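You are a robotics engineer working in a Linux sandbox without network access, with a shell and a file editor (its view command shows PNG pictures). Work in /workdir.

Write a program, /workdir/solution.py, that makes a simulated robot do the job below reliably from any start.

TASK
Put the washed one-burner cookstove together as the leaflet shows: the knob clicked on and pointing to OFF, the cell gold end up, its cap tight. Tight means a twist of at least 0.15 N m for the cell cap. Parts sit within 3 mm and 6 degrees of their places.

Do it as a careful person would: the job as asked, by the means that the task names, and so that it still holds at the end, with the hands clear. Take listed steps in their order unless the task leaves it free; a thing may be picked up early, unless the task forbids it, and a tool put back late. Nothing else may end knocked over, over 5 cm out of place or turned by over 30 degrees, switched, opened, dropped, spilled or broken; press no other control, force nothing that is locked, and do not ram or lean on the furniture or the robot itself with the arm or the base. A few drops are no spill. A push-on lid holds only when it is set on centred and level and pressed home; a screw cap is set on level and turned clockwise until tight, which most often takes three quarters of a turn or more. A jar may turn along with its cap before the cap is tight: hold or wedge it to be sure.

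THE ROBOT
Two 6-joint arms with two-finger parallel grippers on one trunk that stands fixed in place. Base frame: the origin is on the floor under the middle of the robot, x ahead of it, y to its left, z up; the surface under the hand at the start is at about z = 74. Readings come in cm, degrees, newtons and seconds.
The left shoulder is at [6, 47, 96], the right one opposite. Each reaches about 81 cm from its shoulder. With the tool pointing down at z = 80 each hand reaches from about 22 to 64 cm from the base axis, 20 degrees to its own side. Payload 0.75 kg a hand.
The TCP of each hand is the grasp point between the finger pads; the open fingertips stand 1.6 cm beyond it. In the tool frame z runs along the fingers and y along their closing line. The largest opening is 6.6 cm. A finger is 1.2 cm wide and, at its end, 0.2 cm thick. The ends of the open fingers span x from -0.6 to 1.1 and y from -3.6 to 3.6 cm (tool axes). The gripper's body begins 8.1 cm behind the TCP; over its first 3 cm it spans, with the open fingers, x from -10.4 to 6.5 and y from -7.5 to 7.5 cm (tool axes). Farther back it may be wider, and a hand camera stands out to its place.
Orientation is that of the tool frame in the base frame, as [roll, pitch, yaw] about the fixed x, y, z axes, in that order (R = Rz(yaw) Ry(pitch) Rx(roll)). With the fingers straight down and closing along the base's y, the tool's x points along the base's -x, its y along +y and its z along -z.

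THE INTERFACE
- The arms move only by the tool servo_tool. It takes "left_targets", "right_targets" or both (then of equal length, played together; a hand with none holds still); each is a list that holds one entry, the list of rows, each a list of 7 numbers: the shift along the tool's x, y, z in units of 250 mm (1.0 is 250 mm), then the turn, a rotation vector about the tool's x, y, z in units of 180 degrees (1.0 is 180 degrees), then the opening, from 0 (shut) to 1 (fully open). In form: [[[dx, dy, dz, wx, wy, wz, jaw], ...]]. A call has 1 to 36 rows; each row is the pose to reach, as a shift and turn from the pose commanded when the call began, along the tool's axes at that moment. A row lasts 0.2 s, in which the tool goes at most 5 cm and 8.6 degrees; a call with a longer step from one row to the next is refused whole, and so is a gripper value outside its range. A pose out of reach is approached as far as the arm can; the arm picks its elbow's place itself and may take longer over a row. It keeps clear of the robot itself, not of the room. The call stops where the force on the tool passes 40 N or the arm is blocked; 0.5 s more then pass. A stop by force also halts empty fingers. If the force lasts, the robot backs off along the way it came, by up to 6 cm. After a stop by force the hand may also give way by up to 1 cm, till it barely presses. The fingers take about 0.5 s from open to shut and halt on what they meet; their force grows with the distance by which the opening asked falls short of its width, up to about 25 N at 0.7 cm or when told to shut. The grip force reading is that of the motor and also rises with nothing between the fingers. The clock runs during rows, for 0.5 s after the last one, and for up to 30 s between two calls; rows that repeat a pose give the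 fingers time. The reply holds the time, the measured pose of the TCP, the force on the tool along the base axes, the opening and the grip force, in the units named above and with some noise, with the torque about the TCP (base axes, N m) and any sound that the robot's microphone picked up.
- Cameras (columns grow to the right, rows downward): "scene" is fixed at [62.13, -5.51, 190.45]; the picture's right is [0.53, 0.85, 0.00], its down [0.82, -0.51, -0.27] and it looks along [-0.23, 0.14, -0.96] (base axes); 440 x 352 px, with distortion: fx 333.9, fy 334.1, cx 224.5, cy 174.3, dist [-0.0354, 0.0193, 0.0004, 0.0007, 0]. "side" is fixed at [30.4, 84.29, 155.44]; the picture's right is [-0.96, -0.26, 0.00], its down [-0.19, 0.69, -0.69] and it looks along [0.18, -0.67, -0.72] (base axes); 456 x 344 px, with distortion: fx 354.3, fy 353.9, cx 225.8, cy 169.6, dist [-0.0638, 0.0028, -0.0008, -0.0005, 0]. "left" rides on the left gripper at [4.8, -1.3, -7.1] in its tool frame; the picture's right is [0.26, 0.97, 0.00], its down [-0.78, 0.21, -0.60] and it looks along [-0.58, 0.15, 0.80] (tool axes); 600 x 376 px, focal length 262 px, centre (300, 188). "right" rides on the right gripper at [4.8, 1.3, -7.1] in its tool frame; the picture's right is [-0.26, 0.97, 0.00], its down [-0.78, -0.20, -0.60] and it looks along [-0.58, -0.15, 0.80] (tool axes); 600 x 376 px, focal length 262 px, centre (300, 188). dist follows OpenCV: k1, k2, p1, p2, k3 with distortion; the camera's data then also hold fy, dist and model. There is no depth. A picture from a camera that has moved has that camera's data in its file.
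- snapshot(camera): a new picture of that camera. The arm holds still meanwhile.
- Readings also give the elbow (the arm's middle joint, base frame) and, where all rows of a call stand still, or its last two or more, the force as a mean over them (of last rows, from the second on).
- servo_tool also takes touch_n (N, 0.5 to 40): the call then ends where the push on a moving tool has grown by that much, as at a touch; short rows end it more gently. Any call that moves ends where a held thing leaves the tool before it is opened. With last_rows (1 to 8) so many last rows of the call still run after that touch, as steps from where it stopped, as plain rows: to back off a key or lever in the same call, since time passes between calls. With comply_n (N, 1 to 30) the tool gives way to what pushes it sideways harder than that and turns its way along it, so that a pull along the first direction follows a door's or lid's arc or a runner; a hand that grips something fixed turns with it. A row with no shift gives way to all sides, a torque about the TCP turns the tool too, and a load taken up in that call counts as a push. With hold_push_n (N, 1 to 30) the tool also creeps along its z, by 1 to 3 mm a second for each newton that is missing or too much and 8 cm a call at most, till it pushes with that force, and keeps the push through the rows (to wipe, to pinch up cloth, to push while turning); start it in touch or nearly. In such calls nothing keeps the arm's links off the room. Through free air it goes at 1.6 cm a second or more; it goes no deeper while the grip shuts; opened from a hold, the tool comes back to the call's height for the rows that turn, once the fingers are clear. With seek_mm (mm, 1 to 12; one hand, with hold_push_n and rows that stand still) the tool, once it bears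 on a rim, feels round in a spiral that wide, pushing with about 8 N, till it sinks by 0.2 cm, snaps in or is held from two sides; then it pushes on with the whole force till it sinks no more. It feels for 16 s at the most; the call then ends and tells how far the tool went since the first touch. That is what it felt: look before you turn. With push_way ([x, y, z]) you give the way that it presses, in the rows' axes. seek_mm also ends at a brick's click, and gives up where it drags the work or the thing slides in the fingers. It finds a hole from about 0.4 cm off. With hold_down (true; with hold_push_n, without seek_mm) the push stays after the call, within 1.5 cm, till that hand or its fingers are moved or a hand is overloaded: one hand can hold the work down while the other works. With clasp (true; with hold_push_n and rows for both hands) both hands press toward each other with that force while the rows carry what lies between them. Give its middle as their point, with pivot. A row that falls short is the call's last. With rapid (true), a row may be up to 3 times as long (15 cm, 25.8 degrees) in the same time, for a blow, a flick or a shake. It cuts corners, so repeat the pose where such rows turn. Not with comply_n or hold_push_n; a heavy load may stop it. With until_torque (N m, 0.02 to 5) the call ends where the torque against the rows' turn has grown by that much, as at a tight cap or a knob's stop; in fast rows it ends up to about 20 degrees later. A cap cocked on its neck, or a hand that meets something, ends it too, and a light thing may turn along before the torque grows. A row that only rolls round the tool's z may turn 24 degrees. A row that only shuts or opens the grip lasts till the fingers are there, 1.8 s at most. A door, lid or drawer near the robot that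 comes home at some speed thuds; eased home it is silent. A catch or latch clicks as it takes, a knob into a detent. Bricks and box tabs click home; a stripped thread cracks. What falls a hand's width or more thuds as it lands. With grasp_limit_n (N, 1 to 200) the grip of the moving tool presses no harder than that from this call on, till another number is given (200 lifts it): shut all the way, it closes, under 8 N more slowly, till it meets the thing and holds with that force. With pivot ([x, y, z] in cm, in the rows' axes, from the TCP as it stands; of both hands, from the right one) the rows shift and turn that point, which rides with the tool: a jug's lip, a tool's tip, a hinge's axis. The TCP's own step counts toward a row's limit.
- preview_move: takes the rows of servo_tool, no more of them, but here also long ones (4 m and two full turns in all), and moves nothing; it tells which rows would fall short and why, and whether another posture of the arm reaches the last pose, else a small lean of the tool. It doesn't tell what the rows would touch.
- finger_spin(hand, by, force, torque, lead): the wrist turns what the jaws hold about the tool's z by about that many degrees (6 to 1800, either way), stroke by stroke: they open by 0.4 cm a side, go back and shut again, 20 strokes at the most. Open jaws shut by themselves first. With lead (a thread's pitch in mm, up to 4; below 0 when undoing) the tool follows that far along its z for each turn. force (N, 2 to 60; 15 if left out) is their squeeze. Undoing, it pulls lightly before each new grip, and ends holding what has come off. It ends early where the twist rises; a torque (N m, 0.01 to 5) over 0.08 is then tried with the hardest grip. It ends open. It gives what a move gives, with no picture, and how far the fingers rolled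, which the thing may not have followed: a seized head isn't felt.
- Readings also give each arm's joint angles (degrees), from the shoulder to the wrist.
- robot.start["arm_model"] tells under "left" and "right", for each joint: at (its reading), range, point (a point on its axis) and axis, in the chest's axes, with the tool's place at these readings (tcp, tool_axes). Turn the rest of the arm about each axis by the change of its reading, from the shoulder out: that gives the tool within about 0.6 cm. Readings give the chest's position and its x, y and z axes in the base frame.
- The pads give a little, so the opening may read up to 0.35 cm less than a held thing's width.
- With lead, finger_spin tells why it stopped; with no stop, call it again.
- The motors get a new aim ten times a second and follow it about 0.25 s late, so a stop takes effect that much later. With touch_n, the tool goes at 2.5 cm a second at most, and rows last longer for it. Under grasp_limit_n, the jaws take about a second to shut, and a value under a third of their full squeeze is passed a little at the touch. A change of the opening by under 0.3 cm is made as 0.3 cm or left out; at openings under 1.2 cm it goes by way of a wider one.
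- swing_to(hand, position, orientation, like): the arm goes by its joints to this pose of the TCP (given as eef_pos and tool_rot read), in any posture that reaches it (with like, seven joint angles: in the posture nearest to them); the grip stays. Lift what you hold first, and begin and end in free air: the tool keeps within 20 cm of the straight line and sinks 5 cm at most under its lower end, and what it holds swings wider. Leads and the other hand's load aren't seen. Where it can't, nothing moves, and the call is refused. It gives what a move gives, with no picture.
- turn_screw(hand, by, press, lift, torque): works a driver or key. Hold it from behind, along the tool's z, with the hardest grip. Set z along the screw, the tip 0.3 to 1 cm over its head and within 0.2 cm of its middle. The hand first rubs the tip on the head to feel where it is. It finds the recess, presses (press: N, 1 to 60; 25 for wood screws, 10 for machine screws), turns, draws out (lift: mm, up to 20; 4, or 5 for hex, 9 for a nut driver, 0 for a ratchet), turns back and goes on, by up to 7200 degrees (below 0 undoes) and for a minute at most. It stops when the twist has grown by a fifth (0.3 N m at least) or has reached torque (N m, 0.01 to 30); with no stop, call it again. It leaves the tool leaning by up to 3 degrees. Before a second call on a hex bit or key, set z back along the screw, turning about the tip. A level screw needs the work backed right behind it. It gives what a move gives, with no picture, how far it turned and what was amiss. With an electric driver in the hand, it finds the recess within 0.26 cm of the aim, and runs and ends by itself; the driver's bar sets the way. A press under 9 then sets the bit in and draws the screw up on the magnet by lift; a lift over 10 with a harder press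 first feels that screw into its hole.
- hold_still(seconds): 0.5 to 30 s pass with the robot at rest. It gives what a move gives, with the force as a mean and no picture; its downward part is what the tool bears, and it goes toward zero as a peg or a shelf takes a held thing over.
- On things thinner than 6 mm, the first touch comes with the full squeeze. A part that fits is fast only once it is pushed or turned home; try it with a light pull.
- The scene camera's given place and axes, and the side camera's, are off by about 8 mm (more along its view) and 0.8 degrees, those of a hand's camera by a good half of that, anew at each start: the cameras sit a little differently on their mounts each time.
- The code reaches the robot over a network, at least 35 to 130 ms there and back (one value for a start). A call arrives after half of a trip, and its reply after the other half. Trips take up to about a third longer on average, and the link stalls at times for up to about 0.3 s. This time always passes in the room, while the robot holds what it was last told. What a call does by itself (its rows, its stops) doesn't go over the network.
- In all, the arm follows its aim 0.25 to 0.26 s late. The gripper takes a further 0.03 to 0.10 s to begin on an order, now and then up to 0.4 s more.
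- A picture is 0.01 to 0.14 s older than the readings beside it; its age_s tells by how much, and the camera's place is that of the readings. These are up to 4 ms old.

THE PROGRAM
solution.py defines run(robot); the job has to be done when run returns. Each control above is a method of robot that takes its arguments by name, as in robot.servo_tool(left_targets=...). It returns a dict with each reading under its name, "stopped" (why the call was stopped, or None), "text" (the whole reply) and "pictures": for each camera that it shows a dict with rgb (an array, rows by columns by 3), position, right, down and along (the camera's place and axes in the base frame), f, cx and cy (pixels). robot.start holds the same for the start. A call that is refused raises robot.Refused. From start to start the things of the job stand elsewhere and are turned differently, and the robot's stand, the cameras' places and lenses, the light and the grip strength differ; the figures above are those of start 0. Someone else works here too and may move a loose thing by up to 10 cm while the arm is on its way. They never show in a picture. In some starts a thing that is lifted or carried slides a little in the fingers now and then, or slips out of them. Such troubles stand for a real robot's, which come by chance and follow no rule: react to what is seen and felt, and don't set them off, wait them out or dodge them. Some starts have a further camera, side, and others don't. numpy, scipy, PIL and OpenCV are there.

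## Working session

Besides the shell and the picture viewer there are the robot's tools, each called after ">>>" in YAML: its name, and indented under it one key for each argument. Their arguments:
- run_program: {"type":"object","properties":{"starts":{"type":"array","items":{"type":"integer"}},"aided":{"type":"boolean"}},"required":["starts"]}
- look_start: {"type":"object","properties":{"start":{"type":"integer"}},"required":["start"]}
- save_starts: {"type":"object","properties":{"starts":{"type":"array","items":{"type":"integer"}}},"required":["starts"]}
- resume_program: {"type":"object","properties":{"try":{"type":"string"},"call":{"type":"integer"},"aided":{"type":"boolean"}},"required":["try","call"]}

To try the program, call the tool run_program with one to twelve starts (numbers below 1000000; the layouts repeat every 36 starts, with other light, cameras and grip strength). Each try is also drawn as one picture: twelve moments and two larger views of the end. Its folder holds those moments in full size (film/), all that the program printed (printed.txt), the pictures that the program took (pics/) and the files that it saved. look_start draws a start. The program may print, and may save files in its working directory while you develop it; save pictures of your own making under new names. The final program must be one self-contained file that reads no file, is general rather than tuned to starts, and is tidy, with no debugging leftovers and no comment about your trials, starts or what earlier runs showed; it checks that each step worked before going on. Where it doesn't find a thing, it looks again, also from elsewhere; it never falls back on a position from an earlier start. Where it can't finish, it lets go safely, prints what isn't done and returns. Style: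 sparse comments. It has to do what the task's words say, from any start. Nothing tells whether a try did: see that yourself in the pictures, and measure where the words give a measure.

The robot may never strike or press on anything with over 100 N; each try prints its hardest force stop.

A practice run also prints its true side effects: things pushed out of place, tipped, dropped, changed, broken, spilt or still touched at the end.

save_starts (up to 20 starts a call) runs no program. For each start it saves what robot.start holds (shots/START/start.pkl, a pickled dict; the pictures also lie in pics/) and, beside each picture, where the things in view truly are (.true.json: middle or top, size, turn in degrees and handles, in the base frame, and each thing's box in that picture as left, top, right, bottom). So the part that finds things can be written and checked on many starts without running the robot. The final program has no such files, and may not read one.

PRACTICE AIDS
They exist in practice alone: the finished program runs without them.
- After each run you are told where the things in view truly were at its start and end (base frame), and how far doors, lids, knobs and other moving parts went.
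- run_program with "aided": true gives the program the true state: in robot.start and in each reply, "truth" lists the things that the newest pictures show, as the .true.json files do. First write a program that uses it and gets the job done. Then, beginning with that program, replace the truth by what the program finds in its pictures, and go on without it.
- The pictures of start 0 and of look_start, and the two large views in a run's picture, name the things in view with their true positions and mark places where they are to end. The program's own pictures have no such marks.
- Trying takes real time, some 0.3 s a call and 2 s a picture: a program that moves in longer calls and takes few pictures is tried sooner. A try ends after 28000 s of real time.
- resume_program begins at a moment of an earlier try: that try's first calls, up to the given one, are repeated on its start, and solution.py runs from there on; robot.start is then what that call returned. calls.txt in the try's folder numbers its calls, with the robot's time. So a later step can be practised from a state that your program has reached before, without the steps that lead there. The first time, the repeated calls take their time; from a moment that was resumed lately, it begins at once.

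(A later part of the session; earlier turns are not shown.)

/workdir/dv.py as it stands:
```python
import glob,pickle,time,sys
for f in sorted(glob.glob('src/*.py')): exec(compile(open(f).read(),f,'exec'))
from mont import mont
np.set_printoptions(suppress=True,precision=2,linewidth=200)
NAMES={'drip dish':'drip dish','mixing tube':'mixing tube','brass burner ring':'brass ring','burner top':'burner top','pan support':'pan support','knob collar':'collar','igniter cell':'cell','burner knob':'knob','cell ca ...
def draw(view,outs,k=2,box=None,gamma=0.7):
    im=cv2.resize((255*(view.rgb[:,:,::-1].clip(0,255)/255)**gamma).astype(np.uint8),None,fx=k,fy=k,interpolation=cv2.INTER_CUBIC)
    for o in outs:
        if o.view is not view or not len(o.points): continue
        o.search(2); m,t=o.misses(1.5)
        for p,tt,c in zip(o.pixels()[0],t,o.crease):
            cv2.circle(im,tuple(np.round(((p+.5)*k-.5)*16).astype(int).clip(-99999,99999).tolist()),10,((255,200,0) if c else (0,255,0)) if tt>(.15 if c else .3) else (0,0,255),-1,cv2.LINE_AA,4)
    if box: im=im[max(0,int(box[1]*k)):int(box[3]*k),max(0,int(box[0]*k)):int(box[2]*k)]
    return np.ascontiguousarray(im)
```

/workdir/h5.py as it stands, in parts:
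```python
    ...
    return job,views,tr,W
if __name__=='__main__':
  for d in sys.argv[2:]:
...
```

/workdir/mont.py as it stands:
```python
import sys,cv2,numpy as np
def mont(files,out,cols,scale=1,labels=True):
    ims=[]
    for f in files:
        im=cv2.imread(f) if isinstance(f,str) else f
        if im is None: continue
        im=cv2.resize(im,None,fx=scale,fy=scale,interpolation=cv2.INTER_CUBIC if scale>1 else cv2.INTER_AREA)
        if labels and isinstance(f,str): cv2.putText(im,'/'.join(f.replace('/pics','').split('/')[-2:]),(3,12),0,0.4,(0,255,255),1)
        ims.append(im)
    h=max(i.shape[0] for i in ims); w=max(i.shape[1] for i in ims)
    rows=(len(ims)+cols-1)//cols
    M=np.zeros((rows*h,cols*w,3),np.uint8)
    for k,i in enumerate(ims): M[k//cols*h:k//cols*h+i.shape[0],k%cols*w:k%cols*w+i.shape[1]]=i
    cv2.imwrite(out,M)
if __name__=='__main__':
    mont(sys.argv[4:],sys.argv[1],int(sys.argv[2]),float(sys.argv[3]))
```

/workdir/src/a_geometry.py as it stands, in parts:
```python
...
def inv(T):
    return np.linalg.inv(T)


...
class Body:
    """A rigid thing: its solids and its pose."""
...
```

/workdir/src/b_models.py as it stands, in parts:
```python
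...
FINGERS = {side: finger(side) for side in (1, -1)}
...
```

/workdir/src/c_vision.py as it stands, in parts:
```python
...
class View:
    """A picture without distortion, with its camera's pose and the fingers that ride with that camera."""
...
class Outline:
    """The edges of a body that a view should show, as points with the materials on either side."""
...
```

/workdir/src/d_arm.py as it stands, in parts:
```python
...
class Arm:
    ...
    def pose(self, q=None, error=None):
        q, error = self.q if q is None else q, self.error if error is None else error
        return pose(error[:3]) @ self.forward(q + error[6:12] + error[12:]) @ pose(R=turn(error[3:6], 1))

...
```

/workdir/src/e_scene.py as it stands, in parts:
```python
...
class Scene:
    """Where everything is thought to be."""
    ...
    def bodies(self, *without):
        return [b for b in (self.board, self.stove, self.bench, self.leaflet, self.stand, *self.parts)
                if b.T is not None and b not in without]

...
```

```bash
cd /workdir && cut -c1-210 runs/015_start27/log.txt
```

```text
   3    8.6 travel left to [30.71  7.82 95.49] tilt 10 miss [-0.16 -0.   -0.32  0.06  0.19 -0.09] lag [ 0.04 -0.02  0.31] F [-2.  4.  1.] w 6.60
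   4    9.8 set_jaw 6.6 lag [ 0.04 -0.02  0.32] F [-2.  3.  1.] w 6.60
   5    9.8 look #0 left q [-55.  30.  68.  -6.  92. -15.] cam 0.75 [ 0.02  0.06 -0.09  1.83  0.83 -0.4 ]
   6   12.4 travel left to [27.57 21.67 95.49] tilt 10 miss [-0.09  0.01 -0.22  0.11  0.38 -0.01] lag [0.06 0.03 1.11] F [ 7. -6. -0.] w 6.60
   7   13.6 set_jaw 6.6 lag [ 0.08 -0.    1.11] F [ 7. -7.  0.] w 6.60
   8   13.6 look #1 left q [-44.   2. 108. -11.  75. -41.] cam 0.67 [ 0.04  0.1   0.2  -0.25 -0.29 -0.09]
  11   20.7 travel right to [31.6  -2.06 95.75] tilt 10 miss [-0.04  0.   -0.24 -0.22  0.37 -0.25] lag [ 0.01 -0.02  0.3 ] F [1. 1. 1.] w 6.60
  12   21.9 set_jaw 6.6 lag [ 0.01 -0.02  0.32] F [ 1. -1.  2.] w 6.60
  13   21.9 look #2 right q [ 59.  45.  42.   3. 105.  22.] cam 0.71 [-0.12 -0.18 -0.22  0.22 -0.97  0.12]
  14   24.5 travel right to [ 28.21 -16.4   95.75] tilt 10 miss [ 0.05  0.09 -0.39 -0.2   0.22  0.28] lag [-0.03 -0.12  1.38] F [ 6.  9. -1.] w 6.60
  15   25.6 set_jaw 6.6 lag [-0.03 -0.08  1.45] F [6. 8. 0.] w 6.60
  16   25.6 look #3 right q [49. 12. 97.  8. 81. 49.] cam 0.75 [-0.29 -0.16  0.1   0.39 -0.16  0.46]
  17   25.6 move drip dish right tilt 33 cost 0.8 rest False
  17   25.6 > take drip dish
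  18   28.9   travel right to [ 55.13 -31.88  80.16] tilt 33 miss [-0.3  -0.09 -1.04 -0.58  0.91 -0.04] lag [ 0.56 -0.04  0.73] F [-11.  -0.   3.] w 2.32
  19   30.1   set_jaw 2.4 lag [ 0.54 -0.03  0.74] F [-9. -1.  3.] w 2.32
  20   30.1   look #4 right q [  5.  44.  82.  40.  58. -10.] cam 0.48 [-0.06 -0.12 -0.04 -0.21 -0.05  0.25]
  20   30.1   settle 0.77 drip dish seat [  5.61 -26.61  -7.05] tilt [-0. -0.] | true [55.7, -22.8, 76.0] T0 y-171.0 err [ 0.02 -0.79  0.01]
  21   31.7   glide miss [-0.33 -0.09 -0.87 -0.44  0.83  0.05] lag [0.5  0.24 0.62] F [-9. -1.  3.] w 1.72
  21   31.7   > trim [-0.35 -0.1  -0.87]
  22   33.0     glide miss [-0.42  0.01 -0.72 -0.3   0.94 -0.07] lag [1.01 0.17 2.45] F [-4. -0. -3.] w 1.72
  23   34.4     glide miss [-0.22 -0.   -0.3  -0.08  0.41  0.11] lag [ 0.96 -0.06  2.12] F [-4. -1. -1.] w 1.72
  24   35.6     glide miss [ 0.05 -0.06  0.17 -0.13  0.12  0.31] lag [ 0.47 -0.04  0.79] F [-10.   0.   2.] w 1.72
  25   36.5     shove [-0.04  0.06 -0.16] lag [0.42 0.02 0.62] F [-6. -0.  2.] w 1.72
  26   37.5     shove [-0.06  0.07 -0.17] lag [0.34 0.1  0.45] F [-4. -1.  3.] w 1.72
  27   38.5     shove [-0.08  0.08 -0.17] lag [0.19 0.2  0.44] F [-3. -1.  4.] w 1.72
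  28   39.6   trim miss [0.13 0.03 0.05] lag [0.09 0.15 0.48] F [-2.  0.  2.] w 1.72
  29   41.4   glide miss [ 0.35 -0.24  0.61  0.69 -0.46 -0.42] lag [-0.59  0.36 -1.01] F [ 2. -5. 16.] w 1.80
  29   41.4   > trim [ 0.36 -0.22  0.62]
  30   43.0     shove [-0.33  0.2  -0.56] lag [-0.95  0.51 -1.53] F [ 4. -6. 21.] w 1.84
  31   44.5     shove [-0.37  0.17 -0.53] lag [-1.11  0.54 -1.56] F [ 6. -6. 21.] w 1.60
  33   46.9   trim miss [ 0.12 -0.05  0.08] lag [-1.36  0.6  -1.5 ] F [ 5. -3. 15.] w 1.60
  34   48.3   set_jaw 0.0 lag [-1.03  0.42 -1.2 ] F [ 8. -1. 12.] w 0.36
  35   50.2   glide miss [-0.75  0.44 -1.15 -0.21  1.42  0.73] lag [0.71 0.25 2.53] F [11.  2. -6.] w 0.36 load [  4.73 -26.13  -5.83]
  36   50.2   place_load 0.58 grip moved [-0.3   0.03 -0.45 -2.02 -3.7  -0.26]
  36   50.2   look #5 right q [  7.  45.  83.  43.  56. -12.] cam 0.04 [ 0.    0.    0.    0.   -0.01 -0.01] drip dish seat [  5.02 -26.39  -5.43] tilt [ 1.5 -2. ] | true [55.1, -22.7, 77.6] T3 y-169.0 err [ 0.
  37   54.5 travel right to [48.28 -3.65 86.53] tilt 32 miss [-0.22 -0.17 -1.01 -0.89  0.71  0.08] lag [0.03 0.22 0.38] F [1. 0. 3.] w 0.36 load [-0.25 -0.2   1.56]
  38   55.7 set_jaw 0.0 lag [0.02 0.22 0.39] F [0. 0. 3.] w 0.36 load [-0.23 -0.2   1.56]
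  39   55.7 place_load 0.72 grip moved [-0.02 -0.06  0.01 -1.17  1.78  1.55]
  39   55.7 look #6 right q [39. 44. 67. 28. 51. 40.] cam 0.19 [ 0.07 -0.24 -0.19 -0.28 -0.03 -0.13] drip dish seat [-0.14 -0.51  1.31] tilt [0.6 2.6] | true [49.7, 3.3, 84.6] T3 y-178.0 err [ 0.32 -0.8  -0.24]
  40   57.5 glide miss [-0.1  -0.09 -0.63 -0.31  0.63 -0.26] lag [0.51 0.61 3.06] F [ 2.  1. -2.] w 0.36 load [-0.09 -0.11  1.16]
  41   57.5 place_load 0.73 grip moved [-0.02  0.06 -0.01 -1.09  0.06  0.23]
  41   57.5 look #7 right q [40. 44. 67. 26. 49. 41.] cam 0.25 [ 0.09 -0.08 -0.08  0.01 -0.08 -0.06] drip dish seat [ 0.07 -0.16  1.12] tilt [0.8 0.5] | true [49.7, 3.7, 84.5] T1 y-178.0 err [ 0.48 -0.84 -0.32]
  41   57.5 > trim [ 0.05 -0.15 -0.53]
  42   59.1   glide miss [-0.06 -0.12 -0.55 -0.02  0.22 -0.08] lag [0.3  0.57 2.9 ] F [ 4.  2. -2.] w 0.36 load [-0.04 -0.14  1.09]
  43   60.5   glide miss [-0.09 -0.08 -0.55  0.02 -0.    0.01] lag [0.33 0.53 2.9 ] F [ 4.  3. -3.] w 0.36 load [-0.07 -0.1   1.1 ]
  44   61.8   glide miss [-0.11 -0.07 -0.53  0.01 -0.    0.01] lag [0.34 0.53 2.88] F [ 0.  0. -2.] w 0.36 load [-0.09 -0.08  1.12]
  45   63.2   glide miss [-0.13 -0.04 -0.48  0.04  0.09  0.01] lag [0.36 0.5  2.84] F [-0. -1. -2.] w 0.36 load [-0.11 -0.06  1.17]
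  46   64.6   glide miss [-0.16 -0.07 -0.45 -0.14  0.15  0.03] lag [0.64 0.3  2.8 ] F [-3. -1. -3.] w 0.36 load [-0.15 -0.09  1.18]
  47   65.9   glide miss [-0.19 -0.11 -0.45  0.03  0.09  0.01] lag [0.69 0.34 2.95] F [-1.  1. -2.] w 0.36 load [-0.17 -0.12  1.2 ]
  48   67.3   glide miss [-0.15 -0.17 -0.45 -0.18  0.37 -0.06] lag [0.34 0.16 0.37] F [-11.  -8.   3.] w 0.36 load [-0.14 -0.2   1.16]
  48   67.3 trim miss [-0.16 -0.18 -0.49] lag [0.34 0.16 0.37] F [-11.  -8.   3.] w 0.36 load [-0.14 -0.2   1.16]
  49   68.7 shove [ 0.09  0.11 -0.45] lag [0.27 0.16 0.01] F [-10.  -9.   8.] w 0.36 load [ 0.01 -0.09  1.08]
  50   70.0 shove [ 0.    0.   -0.45] lag [ 0.12  0.   -0.35] F [-5. -4.  8.] w 0.40 load [0.17 0.07 1.05]
  51   71.6 shove [0.   0.   0.79] lag [ 0.13 -0.01  0.43] F [-2. -1.  5.] w 0.36 load [0.17 0.09 1.07]
  52   71.6 place_load 0.74 grip moved [-0.    0.15 -0.2  -1.86 -1.38 -0.51]
  52   71.6 look #8 right q [40. 45. 66. 26. 50. 42.] cam 0.22 [-0.05 -0.11 -0.35 -0.28  0.39 -0.17] drip dish seat [ 0.15 -0.01  0.93] tilt [ 2.1 -0.5] | true [49.9, 3.8, 84.5] T2 y-178.0 err [ 0.34 -0.8  -0.5
  53   73.0 set_jaw 1.8 lag [0.26 0.1  0.51] F [-5. -4.  1.] w 1.80
  54   75.2 glide miss [-0.22 -0.17 -1.08 -0.68  0.66 -0.09] lag [0.33 0.12 2.92] F [11.  9. -4.] w 1.76
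  55   75.2 look #9 right q [38. 41. 70. 26. 52. 41.] cam 0.04 [ 0.03  0.06  0.1   0.12 -0.1   0.  ]
  55   75.2 DONE 0.04 drip dish seat [ 0.29 -0.03  0.96] tilt [1.5 0.4] | true [50.3, 2.9, 83.0] T0 y177.0 err [0.09 0.08 1.02]
  55   75.2 move mixing tube left tilt 18 cost 1.1 rest False
  55   75.2 > take mixing tube
  57   82.2   travel left to [32.6  22.56 84.79] tilt 18 miss [-0.15  0.24 -0.49  0.4   0.39 -0.02] lag [-0.1  -0.14  0.03] F [ 1. -0.  5.] w 6.60
  58   83.4   set_jaw 6.6 lag [-0.02 -0.14  0.14] F [-1.  1.  2.] w 6.60
  59   83.4   look #10 left q [-48.   9. 127.  20.  34. -67.] cam 0.78 [ 0.46  0.03 -0.19  0.28 -0.49  0.49]
  59   83.4   settle 0.77 mixing tube seat [-16.17  19.47  -5.03] tilt [ 0. -0.] | true [34.0, 22.5, 78.1] T0 y-90.0 err [-0.01 -0.02 -0.03]
  60   85.0   glide miss [-0.14  0.11 -0.37  0.71  0.32 -0.19] lag [ 0.27 -0.14  0.18] F [-2.  2.  3.] w 6.60
  60   85.0   > trim [-0.15  0.13 -0.37]
  61   86.2     glide miss [-0.07  0.17 -0.26  0.09  0.31  0.26] lag [ 0.48 -0.52  1.54] F [-0.  2. -6.] w 6.60
  62   87.3     glide miss [-0.27  0.1  -0.24  0.08  0.51  0.06] lag [ 0.55 -0.59  1.52] F [-1.  0. -6.] w 6.60
  63   88.5     glide miss [-0.22  0.12 -0.12  0.29  0.   -0.09] lag [ 0.69 -0.48  1.51] F [-2.  1. -6.] w 6.60
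  66   92.0   trim miss [ 0.06 -0.06 -0.01] lag [ 0.45 -0.48  1.42] F [ 2. -4. -5.] w 6.60
  67   93.9   glide miss [-0.12  0.11 -0.39  0.31  0.59  0.02] lag [0.01 0.1  0.08] F [ 1. -1.  4.] w 6.60
  67   93.9   > trim [-0.14  0.12 -0.39]
  68   95.1     glide miss [-0.2   0.24 -0.26  0.58  0.31 -0.09] lag [ 0.7  -0.62  1.57] F [ 1. -1. -5.] w 6.60
  69   96.3     glide miss [-0.16  0.22 -0.06  0.21  0.1  -0.11] lag [ 0.72 -0.63  1.52] F [-2.  0. -6.] w 6.60
  70   97.4   trim miss [ 0.05 -0.01  0.04] lag [ 0.64 -0.59  1.47] F [ 2. -3. -4.] w 6.60
  71   98.8   set_jaw 0.0 lag [ 0.61 -0.59  1.46] F [ 1. -1.  1.] w 5.76
  72  101.0   glide miss [-0.25  0.29 -0.47  0.7   0.52  0.03] lag [ 0.66 -0.61  1.8 ] F [-0.  0. -9.] w 5.76 load [-16.48  19.89  -2.31]
  73  101.0   place_load 0.70 grip moved [-0.   -0.07 -0.02  0.08 -0.73 -0.23]
  73  101.0   look #11 left q [-47.  10. 125.  18.  36. -63.] cam 0.71 [ 0.1   0.04 -0.02  0.04 -0.08 -0.  ] mixing tube seat [-16.4   19.88  -2.3 ] tilt [ 0.6 -0.3] | true [33.8, 22.9, 80.8] T1 y-90.0 err [-0.
  74  106.1 travel left to [50.11  3.06 91.19] tilt 17 miss [-0.31 -0.01 -0.48  0.07  0.66  0.37] lag [ 0.32 -0.06  1.49] F [ 3. -4.  1.] w 5.76 load [-0.38 -0.    4.22]
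  75  107.3 set_jaw 0.0 lag [ 0.33 -0.06  1.49] F [ 2. -2. -0.] w 5.76 load [-0.39 -0.    4.23]
  76  107.3 place_load 0.60 grip moved [ 0.03  0.01 -0.02 -0.15  0.22  0.04]
  76  107.3 look #12 left q [-44.  48.  45.  -3.  70.   1.] cam 0.59 [ 0.04 -0.04 -0.1   0.03 -0.03  0.  ] mixing tube seat [-0.35 -0.01  4.14] tilt [0.4 0.7] | true [49.8, 3.0, 87.3] T1 y-135.0 err [ 0.06 -0.0
  77  108.9 glide miss [-0.14  0.04 -0.53  0.43  0.11 -0.32] lag [0.4  0.03 2.47] F [ 12. -12.   5.] w 5.76 load [-0.15  0.08  3.32]
  78  108.9 place_load 0.76 grip moved [ 0.1  -0.   -0.04  0.02  1.2  -0.  ]
  78  108.9 look #13 left q [-44.  48.  47.  -3.  67.   2.] cam 0.68 [-0.02 -0.02  0.01  0.01  0.   -0.06] mixing tube seat [-0.24  0.14  3.34] tilt [1.3 1. ] | true [50.0, 3.1, 86.5] T2 y-135.0 err [-0.02 -0.0
  78  108.9 > trim [-0.25  0.14 -0.31]
  79  110.4   glide miss [-0.11  0.15 -0.34  0.42  0.29  0.02] lag [ 0.31 -0.1   0.52] F [-13.  11.   0.] w 5.76 load [-0.13  0.19  3.31]
  80  111.6   glide miss [-0.07  0.08 -0.39  0.29  0.3  -0.22] lag [ 0.07 -0.3   0.67] F [-12.  12.  -1.] w 5.76 load [-0.09  0.11  3.27]
  81  112.7   glide miss [-0.08  0.08 -0.38  0.36  0.23 -0.2 ] lag [ 0.09 -0.33  0.8 ] F [-12.  12.  -2.] w 5.76 load [-0.09  0.12  3.27]
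  82  113.9   glide miss [-0.06  0.06 -0.38  0.07  0.21  0.02] lag [ 0.09 -0.34  0.93] F [-13.  14.  -2.] w 5.76 load [-0.08  0.07  3.27]
  83  115.1   glide miss [-0.06  0.04 -0.39  0.43  0.41  0.1 ] lag [ 0.09 -0.31  1.03] F [-13.  13.  -2.] w 5.76 load [-0.1   0.08  3.27]
  84  116.3   glide miss [-0.04  0.04 -0.37  0.14  0.14  0.06] lag [ 0.08 -0.31  1.12] F [-14.  14.  -3.] w 5.76 load [-0.04  0.05  3.28]
  85  117.4   glide miss [-0.03  0.02 -0.38  0.07  0.07  0.03] lag [ 0.07 -0.3   1.24] F [-14.  13.  -4.] w 5.76 load [-0.03  0.02  3.27]
  85  117.4 trim miss [-0.04  0.02 -0.38] lag [ 0.07 -0.3   1.24] F [-14.  13.  -4.] w 5.76 load [-0.03  0.02  3.27]
  86  118.8 shove [ 0.02 -0.01 -0.45] lag [ 0.08 -0.24  1.17] F [-7.  7. -2.] w 5.76 load [ 0.   -0.04  2.9 ]
  87  121.0 shove [ 0.    0.02 -1.2 ] lag [ 0.07 -0.2   0.91] F [-4.  5. -1.] w 5.76 load [-0.01 -0.06  1.96]
  88  123.0 shove [ 0.   0.  -1.2] lag [ 0.06 -0.24  0.68] F [2. 0. 8.] w 5.76 load [-0.03 -0.03  0.99]
  89  124.5 shove [ 0.    0.   -0.69] lag [ 0.13 -0.31  0.98] F [ 1. -0.  1.] w 5.76 load [-0.12  0.04  0.01]
  90  125.7 shove [ 0.   -0.   -0.35] lag [ 0.1  -0.32  0.72] F [-5.  6.  9.] w 5.76 load [-0.09  0.04 -0.08]
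  91  126.9 shove [ 0.   -0.   -0.35] lag [ 0.09 -0.31  0.37] F [ 2.  0. 11.] w 5.76 load [-0.08  0.03 -0.08]
  92  128.7 shove [0.   0.   0.89] lag [ 0.12 -0.33  1.24] F [-12.  13.  -3.] w 5.76 load [-0.12  0.05 -0.06]
  93  128.7 place_load 0.26 grip moved [-0.02  0.   -0.02 -0.09 -0.27  0.01]
  93  128.7 look #14 left q [-44.  54.  42.  -3.  69.   2.] cam 0.61 [-0.02  0.02 -0.07  0.13  0.06 -0.02] mixing tube seat [-0.13  0.08 -0.11] tilt [3.2 2.7] | true [50.2, 3.0, 83.0] T4 y-136.0 err [-0.02 -0.1
  94  130.3 set_jaw 6.6 lag [ 0.14 -0.25  1.22] F [ 6. -4.  3.] w 6.60
  95  132.5 glide miss [-0.22  0.15 -1.46  1.23  1.17 -0.17] lag [ 0.07 -0.21  3.41] F [ 12. -12.  -2.] w 6.60
  96  132.5 look #15 left q [-44.  51.  43.  -3.  72.   2.] cam 0.71 [-0.    0.01 -0.02  0.03 -0.08  0.09]
  96  132.5 DONE 0.22 mixing tube seat [ 0.02 -0.07 -0.21] tilt [-0.   0.1] | true [50.2, 3.0, 82.9] T0 y-136.0 err [ 0.   -0.09 -0.01]
  96  132.5 move brass ring left tilt 12 cost 1.4 rest False
  96  132.5 > take brass ring
  97  138.0   travel left to [35.27 35.56 81.09] tilt 12 miss [ 0.03  0.06 -0.    0.05 -0.45  0.03] lag [-0.    0.03  0.06] F [ 1. -2.  4.] w 6.60
  98  139.2   set_jaw 6.6 lag [-0.    0.04  0.11] F [ 2. -1.  5.] w 6.60
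  99  139.2   look #16 left q [-26.  10. 133.  16.  32. -82.] cam 0.63 [ 0.19  0.05  0.14  0.16 -0.13 -0.21]
  99  139.2   settle 0.74 brass ring seat [-14.06  32.9  -10.14] tilt [0. 0.] | true [36.1, 35.9, 76.2] T0 y39.0 err [ 0.02 -0.02  0.04]
 100  141.2   glide miss [-0.03  0.02  0.05  0.16 -0.31  0.07] lag [ 0.02  0.08 -0.03] F [ 2. -1.  5.] w 6.60
 100  141.2   > trim [-0.03  0.02  0.05]
 100  141.2   trim miss [-0.03  0.02  0.05] lag [ 0.02  0.08 -0.03] F [ 2. -1.  5.] w 6.60
 101  142.9   glide miss [ 0.41 -0.21  0.23 -0.35 -0.52  0.29] lag [ 0.5  -0.16  0.18] F [-5.  1.  4.] w 6.60
 101  142.9   > trim [ 0.43 -0.22  0.23]
 102  144.3     shove [-0.39  0.2  -0.21] lag [0.06 0.06 0.09] F [ 2. -0.  3.] w 6.60
 103  145.7     shove [-0.43  0.25 -0.09] lag [-0.01  0.11  0.22] F [ 4. -3.  6.] w 6.60
 103  145.7   trim miss [ 0.11 -0.08 -0.13] lag [-0.01  0.11  0.22] F [ 4. -3.  6.] w 6.60
 104  147.0   set_jaw 0.0 lag [0.03 0.11 0.23] F [ 4. -3.  8.] w 5.76
 105  148.6   glide miss [ 0.16 -0.09  0.01 -0.12 -0.21  0.07] lag [ 0.98 -0.3   1.5 ] F [-0.  0. -8.] w 5.76 load [-13.81  32.71  -8.52]
 106  148.6   place_load 0.80 grip moved [ 0.08  0.03  0.05 -0.19 -0.06  0.03]
 106  148.6   look #17 left q [-25.  13. 133.  18.  27. -83.] cam 0.63 [ 0.07 -0.04  0.14 -0.15 -0.1  -0.23] brass ring seat [-13.81  32.64  -8.45] tilt [-0.1 -0.2] | true [36.3, 35.8, 77.8] T0 y38.0 err [ 0.06
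 107  154.2 travel left to [50.16  3.11 89.69] tilt 12 miss [-0.23  0.14 -1.    0.55  0.79  0.22] lag [ 0.2  -0.43  1.4 ] F [-13.  14.  -4.] w 5.76 load [-0.27  0.17  0.9 ]
 108  155.4 set_jaw 0.0 lag [ 0.23 -0.4   1.4 ] F [-7.  7. -1.] w 5.76 load [-0.3   0.14  0.9 ]
 109  155.4 place_load 0.74 grip moved [ 0.01 -0.   -0.    0.08  0.06 -0.02]
 109  155.4 look #18 left q [-44.  54.  37.  -2.  77. -15.] cam 0.49 [-0.03  0.03 -0.06  0.13  0.07 -0.14] brass ring seat [-0.34  0.16  0.84] tilt [0.7 1. ] | true [49.9, 3.2, 87.2] T1 y-31.0 err [-0.05 -0.06 
 110  157.1 glide miss [-0.15  0.08 -0.69  0.59  0.51  0.07] lag [ 0.28 -0.27  2.92] F [ 12. -12.  -0.] w 5.76 load [-0.17  0.1   0.37]
 111  157.1 place_load 0.68 grip moved [ 0.    0.   -0.   -0.07 -0.    0.01]
 111  157.1 look #19 left q [-44.  54.  37.  -2.  76. -15.] cam 0.45 [-0.01  0.01 -0.01  0.    0.05  0.01] brass ring seat [-0.18  0.11  0.36] tilt [0.7 0.5] | true [50.0, 3.2, 86.7] T1 y-31.0 err [ 0.   -0.11 
 111  157.1 > trim [-0.18  0.12 -0.49]
 112  158.9   glide miss [-0.03  0.03 -0.61  0.58  0.25 -0.27] lag [ 0.3  -0.07  1.27] F [-15.  14.  -4.] w 5.76 load [-0.04  0.05  0.24]
 113  160.2   glide miss [-0.08  0.15 -0.57  0.33  0.38 -0.  ] lag [ 0.34 -0.18  1.34] F [-14.  14.  -3.] w 5.76 load [-0.09  0.16  0.29]
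 114  161.6   glide miss [-0.08  0.11 -0.41  0.19  0.35 -0.08] lag [ 0.1  -0.36  1.27] F [-12.  12.  -2.] w 5.76 load [-0.09  0.11  0.44]
 115  162.8   glide miss [-0.21  0.03 -0.37  0.31  0.16 -0.19] lag [ 0.22 -0.29  1.29] F [-14.  14.  -4.] w 5.76 load [-0.22  0.03  0.48]
 116  163.9   glide miss [-0.16  0.06 -0.27  0.32  0.16 -0.06] lag [ 0.37 -0.09  1.28] F [-14.  13.  -3.] w 5.76 load [-0.16  0.07  0.58]
 117  165.1   glide miss [-0.08  0.16 -0.26  0.47  0.44 -0.21] lag [ 0.24 -0.19  1.22] F [-13.  12.  -4.] w 5.76 load [-0.1   0.17  0.59]
 118  166.3   glide miss [-0.24 -0.07 -0.2   0.41  0.34 -0.23] lag [ 0.22 -0.17  1.24] F [-9.  9. -3.] w 5.76 load [-0.25 -0.06  0.65]
 118  166.3 trim miss [-0.25 -0.05 -0.2 ] lag [ 0.22 -0.17  1.24] F [-9.  9. -3.] w 5.76 load [-0.25 -0.06  0.65]
 119  167.5 shove [ 0.15  0.03 -0.35] lag [ 0.3  -0.12  1.31] F [-10.   7.  -2.] w 5.76 load [-0.18 -0.08  0.23]
 120  168.7 shove [ 0.11  0.04 -0.35] lag [ 0.16 -0.07  1.17] F [-0.  0.  2.] w 5.76 load [ 0.08 -0.1   0.02]
 121  169.9 shove [-0.05  0.06 -0.35] lag [ 0.11 -0.07  1.11] F [10. -8.  8.] w 5.76 load [ 0.08 -0.04 -0.27]
 122  171.1 shove [-0.05  0.02 -0.35] lag [ 0.08 -0.08  0.78] F [10. -9. 11.] w 5.76 load [ 0.06 -0.02 -0.29]
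 123  172.2 shove [-0.    0.   -0.35] lag [ 0.12 -0.11  0.44] F [10. -9. 12.] w 5.76 load [ 0.03  0.   -0.3 ]
 124  174.0 shove [0.   0.   0.86] lag [ 0.16 -0.13  1.22] F [-10.   9.  -3.] w 5.76 load [-0.01  0.03 -0.21]
 125  174.0 place_load 0.67 grip moved [-0.09 -0.02 -0.11  1.23 -3.52 -0.18]
 125  174.0 look #20 left q [-44.  62.  24.  -2.  85. -13.] cam 0.36 [-0.07  0.04 -0.08  0.23  0.13 -0.08] brass ring seat [-0.04  0.03 -0.16] tilt [ 0.5 -0. ] | true [50.1, 3.1, 86.2] T0 y-32.0 err [ 0.04 -0.0
 126  175.7 set_jaw 6.6 lag [ 0.21 -0.11  0.94] F [-12.  12.  -1.] w 6.60
 127  177.9 glide miss [-0.29 -0.21  0.1   0.08 -0.06 -0.51] lag [0.28 0.02 1.03] F [-6.  5. -1.] w 6.60
 128  177.9 look #21 left q [-45.  62.  16.  -2.  92. -13.] cam 0.58 [ 0.02  0.25 -0.05  0.37  0.21  0.51]
 128  177.9 DONE 0.69 brass ring seat [-0.02 -0.06 -0.19] tilt [0.9 0.4] | true [50.2, 3.1, 86.1] T0 y-32.0 err [-0.04 -0.22  0.09]
 128  177.9 move burner top left tilt 20 cost 1.9 rest False
 128  177.9 > take burner top
 129  183.2   travel left to [29.96 45.29 79.69] tilt 20 miss [ 0.41 -0.23  0.09 -0.32 -1.03 -0.41] lag [-0.14  0.18 -0.03] F [2. 0. 4.] w 6.08
 130  184.4   set_jaw 6.1 lag [-0.14  0.17  0.01] F [ 2. -0.  4.] w 6.08
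 131  184.4   look #22 left q [-10.  14. 131.   7.  50.  19.] cam 0.63 [ 0.18  0.08  0.03  0.26 -0.11  0.1 ]
 131  184.4   settle 0.52 burner top seat [-21.33  43.47 -12.58] tilt [-0.  0.] | true [28.8, 46.4, 74.9] T0 y53.0 err [0.01 0.   0.07]
 132  186.5   glide miss [ 0.17 -0.07  0.05 -0.07 -0.62  0.06] lag [-0.1   0.13  0.03] F [ 2. -1.  3.] w 5.52
 132  186.5   > trim [ 0.18 -0.07  0.04]
 133  187.7   trim miss [0.04 0.03 0.03] lag [-0.11  0.08  0.1 ] F [2. 0. 3.] w 5.52
 134  189.5   glide miss [ 0.18 -0.02  0.11 -0.2  -0.49 -0.32] lag [-0.17  0.11 -0.04] F [ 3. -1.  3.] w 5.52
 134  189.5   > trim [ 0.2  -0.02  0.1 ]
 135  190.6   trim miss [0.04 0.05 0.07] lag [-0.18  0.05  0.04] F [-0. -1.  2.] w 5.52
 136  192.0   set_jaw 0.0 lag [-0.14  0.05  0.09] F [ 3. -1.  5.] w 3.88
 137  193.6   glide miss [-0.06  0.04  0.08  0.17  0.11  0.15] lag [ 0.37 -0.05  0.85] F [ 6. -1. -7.] w 3.88 load [-21.37  43.54 -10.75]
 138  193.6   place_load 0.63 grip moved [ 0.03 -0.01  0.04  0.1   0.13  0.04]
 138  193.6   look #23 left q [ -8.  16. 135.   8.  47.  19.] cam 0.69 [0.02 0.07 0.11 0.2  0.16 0.02] burner top seat [-21.4   43.64 -10.66] tilt [0.4 0.4] | true [28.8, 46.6, 76.8] T0 y53.0 err [-0.05 -0.03  
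 140  203.9 travel left to [49.33  3.11 91.1 ] tilt 20 miss [-0.2  -0.05 -0.61  0.2   0.35 -0.18] lag [ 0.09 -0.12  0.57] F [ 2. -3.  3.] w 3.88 load [-0.21 -0.05  1.43]
 141  205.1 set_jaw 0.0 lag [ 0.08 -0.11  0.6 ] F [ 2. -3.  3.] w 3.88 load [-0.2  -0.06  1.4 ]
 142  205.1 place_load 0.84 grip moved [-0.02  0.01  0.02  0.05 -0.1   0.03]
 142  205.1 look #24 left q [-49.  50.  43.  11.  73. 129.] cam 0.72 [ 0.04 -0.11 -0.05 -0.05 -0.11 -0.13] burner top seat [-0.19 -0.11  1.33] tilt [0.2 0.3] | true [50.0, 2.9, 88.9] T0 y-90.0 err [ 0.01 -0.13 
 143  206.7 glide miss [-0.15  0.06 -0.54  0.59  0.54 -0.04] lag [ 0.39 -0.02  2.74] F [ 10. -12.   0.] w 3.88 load [-0.18  0.16  0.65]
 144  206.7 place_load 0.89 grip moved [ 0.01 -0.01 -0.    0.26  0.19  0.09]
 144  206.7 look #25 left q [-49.  50.  44.  12.  73. 128.] cam 0.68 [ 0.   -0.08 -0.02 -0.03  0.01  0.01] burner top seat [-0.17  0.16  0.64] tilt [0.8 0.4] | true [50.0, 3.2, 88.2] T1 y-90.0 err [ 0.01 -0.25 
 144  206.7 > trim [-0.17  0.02 -0.36]
 145  208.2   glide miss [ 0.   -0.02  0.09  0.04  0.44  0.16] lag [ 0.27 -0.12  0.94] F [-5.  6. -0.] w 3.88 load [-0.02  0.13  1.08]
 145  208.2 trim miss [-0.02 -0.01  0.08] lag [ 0.27 -0.12  0.94] F [-5.  6. -0.] w 3.88 load [-0.02  0.13  1.08]
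 146  209.6 shove [ 0.01  0.01 -0.45] lag [ 0.23 -0.11  0.9 ] F [ 4. -4.  2.] w 3.88 load [0.04 0.14 0.68]
 147  210.8 shove [-0.02  0.   -0.38] lag [ 0.2  -0.08  0.84] F [ 3. -3.  3.] w 3.88 load [0.05 0.12 0.36]
 148  211.9 shove [-0.03  0.02 -0.35] lag [ 0.26 -0.14  1.09] F [ 2. -2.  2.] w 3.88 load [-0.05  0.21 -0.24]
 149  213.1 shove [ 0.03 -0.04 -0.35] lag [ 0.28 -0.16  0.77] F [-9. 10. -0.] w 3.88 load [-0.04  0.2  -0.26]
 150  214.3 shove [ 0.   -0.   -0.35] lag [ 0.12 -0.06  0.46] F [ 4. -6.  9.] w 3.88 load [ 0.13  0.09 -0.3 ]
 151  215.8 shove [0.   0.   0.64] lag [ 0.19 -0.15  1.01] F [-11.  13.  -2.] w 3.88 load [ 0.05  0.2  -0.2 ]
 152  215.8 place_load 0.89 grip moved [-0.    0.   -0.   -0.03  0.02 -0.01]
 152  215.8 look #26 left q [-49.  51.  44.  12.  72. 128.] cam 0.64 [-0.06 -0.15 -0.01 -0.14 -0.17  0.03] burner top seat [ 0.05  0.09 -0.21] tilt [0.9 0.3] | true [50.3, 3.1, 87.3] T1 y-90.0 err [-0.12 -0.26 
 153  217.6 set_jaw 5.5 lag [ 0.26 -0.07  0.88] F [-12.  14.  -2.] w 5.48
 154  219.9 glide miss [-0.02 -0.04 -0.62  0.5   0.5  -0.26] lag [ 0.1  -0.32  3.64] F [-0.  0. -4.] w 5.48
 155  219.9 look #27 left q [-50.  49.  42.  11.  76. 129.] cam 0.56 [-0.03 -0.11 -0.04 -0.17 -0.1   0.03]
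 155  219.9 DONE 0.9 burner top seat [ 0.07  0.1  -0.27] tilt [ 0.  -0.5] | true [50.3, 3.1, 87.2] T0 y-90.0 err [-0.13 -0.3   0.08]
 155  219.9 move pan support left tilt 12 cost 0.5 rest False
 155  219.9 > take pan support
 156  227.3   travel left to [45.05 29.13 85.54] tilt 12 miss [-0.11  0.4   0.2   0.33  0.05 -0.  ] lag [ 0.1  -0.08 -0.01] F [ 1. -2.  4.] w 2.68
 157  228.4   set_jaw 2.6 lag [ 0.11 -0.09  0.04] F [ 1. -1.  4.] w 2.68
 158  228.4   look #28 left q [-25.  17. 109.   4.  42. -31.] cam 0.89 [ 0.06  0.04  0.09  0.08 -0.12 -0.11]
 158  228.4   settle 0.83 pan support seat [ 0.62 26.28 -6.94] tilt [ 0. -0.] yaw -0.4 | true [50.5, 29.0, 78.7] T0 y-90.0 err [ 0.08 -0.02  0.03]
 159  230.5   glide miss [ 0.34 -0.39  0.42 -0.65 -0.94  0.  ] lag [ 0.4  -0.14  0.39] F [-4.  1.  3.] w 2.08
 159  230.5   > trim [ 0.36 -0.41  0.42]
 160  232.1     shove [-0.33  0.37 -0.38] lag [0.2  0.12 0.33] F [ 2. -2.  4.] w 2.08
 161  233.3     shove [-0.2   0.28 -0.09] lag [0.26 0.11 0.61] F [ 3. -2.  1.] w 2.08
 162  234.4     glide miss [ 0.07 -0.01  0.08 -0.08  0.01 -0.08] lag [ 0.82 -0.34  2.14] F [-0. -0. -6.] w 2.08
 162  234.4   trim miss [ 0.07 -0.01  0.08] lag [ 0.82 -0.34  2.14] F [-0. -0. -6.] w 2.08
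 163  236.2   glide miss [ 0.12 -0.07  0.19 -0.19 -0.21  0.04] lag [ 0.62 -0.14  0.47] F [-7.  2.  2.] w 2.08
 163  236.2   > trim [ 0.13 -0.07  0.19]
 164  237.4     shove [-0.12  0.07 -0.17] lag [ 0.37 -0.02  0.31] F [-1.  0.  2.] w 2.08
 165  238.6     shove [-0.24  0.12 -0.16] lag [0.19 0.04 0.29] F [ 2. -1.  3.] w 2.08
 166  239.7   trim miss [ 0.07 -0.03 -0.09] lag [0.15 0.04 0.37] F [-1.  0.  1.] w 2.08
 167  241.1   set_jaw 0.0 lag [0.17 0.02 0.38] F [-2.  1.  4.] w 0.56
 168  242.9   glide miss [-0.17  0.12 -0.56  0.38  0.76  0.24] lag [ 1.04 -0.46  2.78] F [ 0. -1. -9.] w 0.56 load [ 0.36 26.45 -5.66]
 169  242.9   place_load 0.77 grip moved [ 0.1  -0.05  0.04  0.65  0.07  0.1 ]
 169  242.9   look #29 left q [-25.  21. 108.   4.  40. -31.] cam 0.86 [ 0.02  0.04  0.03  0.07 -0.03 -0.03] pan support seat [ 0.28 26.45 -5.68] tilt [-0.2  0.8] yaw -0.4 | true [50.3, 29.2, 79.9] T1 y-90.0 er
 170  248.7 travel left to [45.67  2.79 91.27] tilt 12 miss [-0.22  0.28 -0.99  0.72  0.85 -0.1 ] lag [ 0.11 -0.35  1.03] F [-3.  6. -1.] w 0.56 load [-0.32  0.36  1.14]
 171  249.9 set_jaw 0.0 lag [ 0.06 -0.38  1.25] F [-9. 12. -4.] w 0.56 load [-0.26  0.4   0.94]
 172  249.9 place_load 0.67 grip moved [-0.02 -0.1  -0.01  0.71  0.13 -0.03]
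 172  249.9 look #30 left q [-50.  49.  44.   6.  80. -51.] cam 0.68 [-0.16 -0.28 -0.08 -0.02 -0.19 -0.19] pan support seat [-0.38  0.02  0.88] tilt [0.2 0.7] yaw -0.5 | true [49.9, 3.0, 86.5] T1 y-90.0 err [-0
 173  251.8 glide miss [-0.09  0.1  -0.52  0.19  0.71 -0.26] lag [ 0.42 -0.14  1.25] F [-5.  6. -2.] w 0.56 load [-0.18  0.12  0.77]
 174  251.8 place_load 0.66 grip moved [ 0.02  0.04  0.01 -0.33  0.14 -0.04]
 174  251.8 look #31 left q [-50.  49.  43.   6.  80. -51.] cam 0.66 [-0.02 -0.07 -0.01  0.01 -0.06  0.01] pan support seat [-0.2   0.11  0.76] tilt [0.5 0.8] yaw -0.1 | true [50.0, 3.1, 86.4] T1 y-90.0 err [-0
 174  251.8 > trim [-0.2   0.07 -0.39]
 175  253.5   glide miss [ 0.02  0.13 -0.57  0.23  0.46 -0.17] lag [ 0.22 -0.22  1.29] F [-12.  13.  -5.] w 0.56 load [-0.04  0.17  0.55]
 176  254.8   glide miss [-0.01  0.1  -0.5   0.31  0.33 -0.03] lag [ 0.11 -0.34  1.42] F [-11.  14.  -7.] w 0.56 load [-0.05  0.17  0.63]
 177  256.2   glide miss [-0.03  0.1  -0.29  0.41  0.33  0.01] lag [ 0.15 -0.34  1.38] F [-13.  15.  -6.] w 0.56 load [-0.07  0.18  0.84]
 178  257.4   glide miss [-0.09  0.   -0.24  0.1   0.01 -0.02] lag [ 0.21 -0.27  1.43] F [-12.  16.  -5.] w 0.56 load [-0.09  0.05  0.91]
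 179  258.6   glide miss [-0.05  0.01 -0.15  0.01  0.03 -0.17] lag [ 0.35 -0.11  1.42] F [-14.  16.  -5.] w 0.56 load [-0.06  0.03  1.  ]
 181  261.0 trim miss [ 0.   -0.02 -0.18] lag [ 0.38 -0.07  1.46] F [-8. 10. -4.] w 0.56 load [0.   0.01 0.97]
 182  262.4 shove [-0.    0.01 -0.45] lag [ 0.37 -0.08  1.47] F [ 5. -6.  2.] w 0.56 load [0.02 0.06 0.52]
 183  263.6 shove [-0.01 -0.02 -0.35] lag [ 0.37 -0.09  1.48] F [  8. -12.   9.] w 0.56 load [0.   0.06 0.16]
 184  264.8 shove [-0.   -0.01 -0.35] lag [ 0.36 -0.09  1.14] F [ 5. -9. 12.] w 0.56 load [0.03 0.05 0.16]
 185  265.9 shove [-0.   -0.   -0.35] lag [ 0.38 -0.09  0.81] F [ 4. -8. 12.] w 0.56 load [0.03 0.03 0.14]
 186  267.5 shove [0.   0.   0.69] lag [ 0.41 -0.13  1.47] F [-14.  13.  -6.] w 0.56 load [-0.01  0.09  0.17]
 187  267.5 place_load 0.63 grip moved [-0.18  0.01 -0.09  0.03 -1.7  -0.22]
 187  267.5 look #32 left q [-50.  52.  38.   6.  83. -50.] cam 0.64 [-0.09 -0.23 -0.05 -0.14 -0.14 -0.18] pan support seat [ 0.08 -0.14  0.25] tilt [1.4 0. ] yaw -0.7 | true [50.3, 2.8, 85.9] T1 y-91.0 err [-0
 188  269.4 set_jaw 2.0 lag [ 0.27 -0.04  1.14] F [-2.  3.  1.] w 2.08
 189  271.6 glide miss [ 0.03 -0.02  0.13  0.09  0.04  0.14] lag [ 0.03 -0.18  3.17] F [ 14. -17.   2.] w 2.08
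 190  271.6 look #33 left q [-51.  52.  32.   6.  89. -50.] cam 0.66 [-0.09 -0.1  -0.07  0.04  0.03 -0.08]
 190  271.6 DONE 0.69 pan support seat [ 0.11 -0.15  0.03] tilt [ 0.2 -0.6] yaw -0.8 | true [50.2, 2.9, 85.7] T0 y-91.0 err [-0.01 -0.43  0.  ]
```

View /workdir/runs/015_start27/film.png

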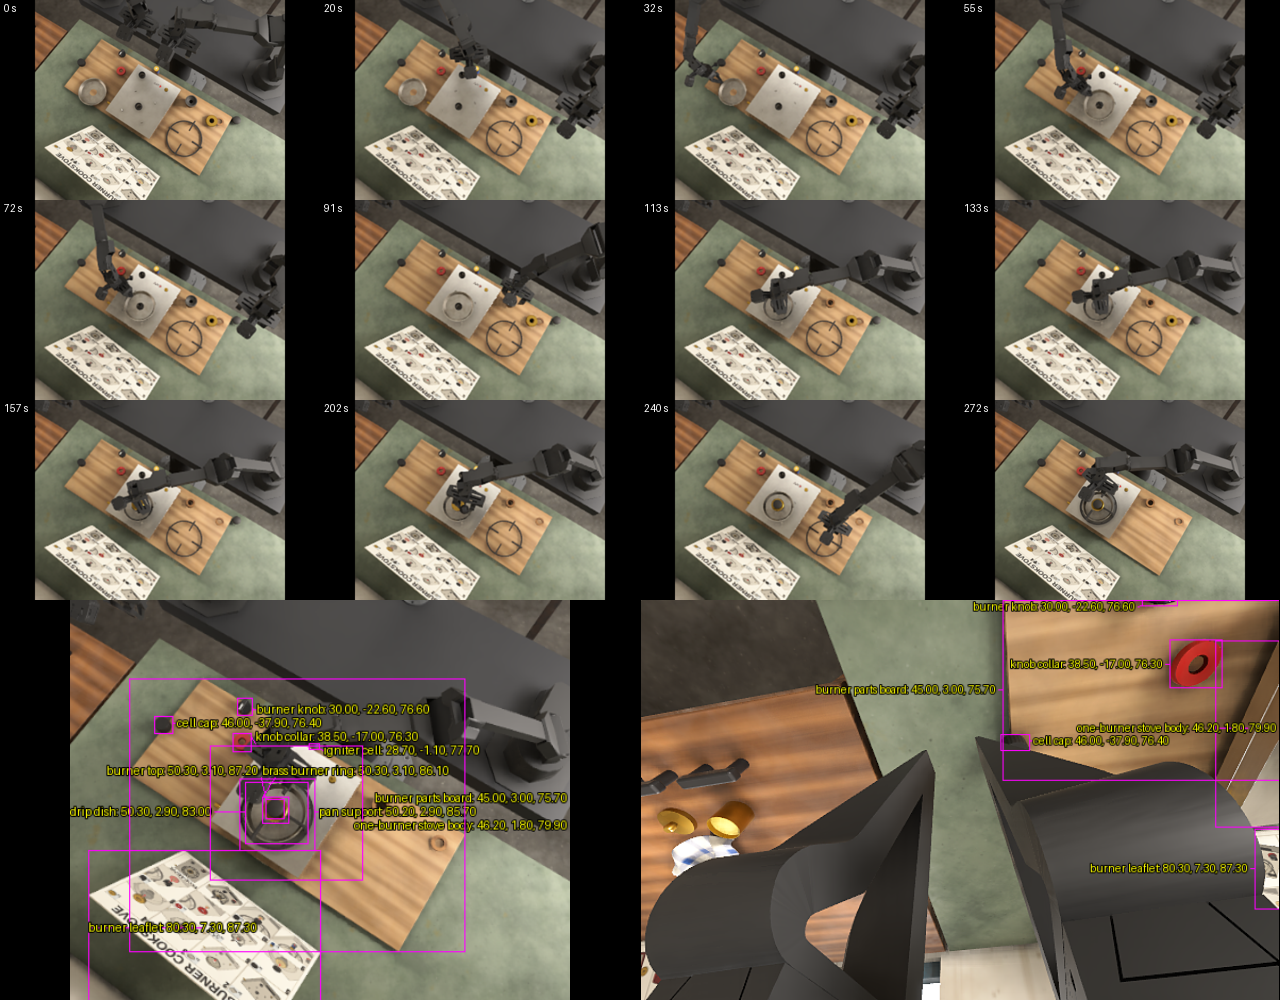

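```bash
cd /workdir && cat > lk.py <<'E'
from dv import *
def load(d): return pickle.load(open(glob.glob(f'runs/{d}*/log.pkl')[0],'rb'))
def rebuild(L):
    sc=Scene()
    for b in (sc.board,sc.stove,sc.bench,sc.leaflet,*sc.parts): b.T=L['poses'].get(b.name)
    for p in sc.parts: p.fitted=p.name in L['fitted']
    v=View(L['picture']); v.T=L['T']; v.riders=[Body('finger',FINGERS[s],inv(L['mount'])@pose(Y*s*L['width']/2)) for s in FINGERS]
    return sc,v
if __name__=='__main__':
    start,looks=load(sys.argv[1]); ims=[]; k=float(sys.argv[2]); raw='r' in sys.argv[3]; cols=int(sys.argv[3].strip('r'))
    for i in map(int,sys.argv[4:]):
        sc,v=rebuild(looks[i])
        outs=[] if raw else [Outline(v,b,sc.bodies(),isinstance(b,Part)) for b in (sc.board,sc.stove,*sc.parts) if b.T is not None]
        im=draw(v,outs,k); cv2.putText(im,str(i),(5,18),0,.6,(0,255,255),2); ims.append(im)
    mont(ims,'v/a.png',cols)
E
python3 lk.py 015 1.4 2 4 5 6 7 8 9
```

```text
(no output)
```

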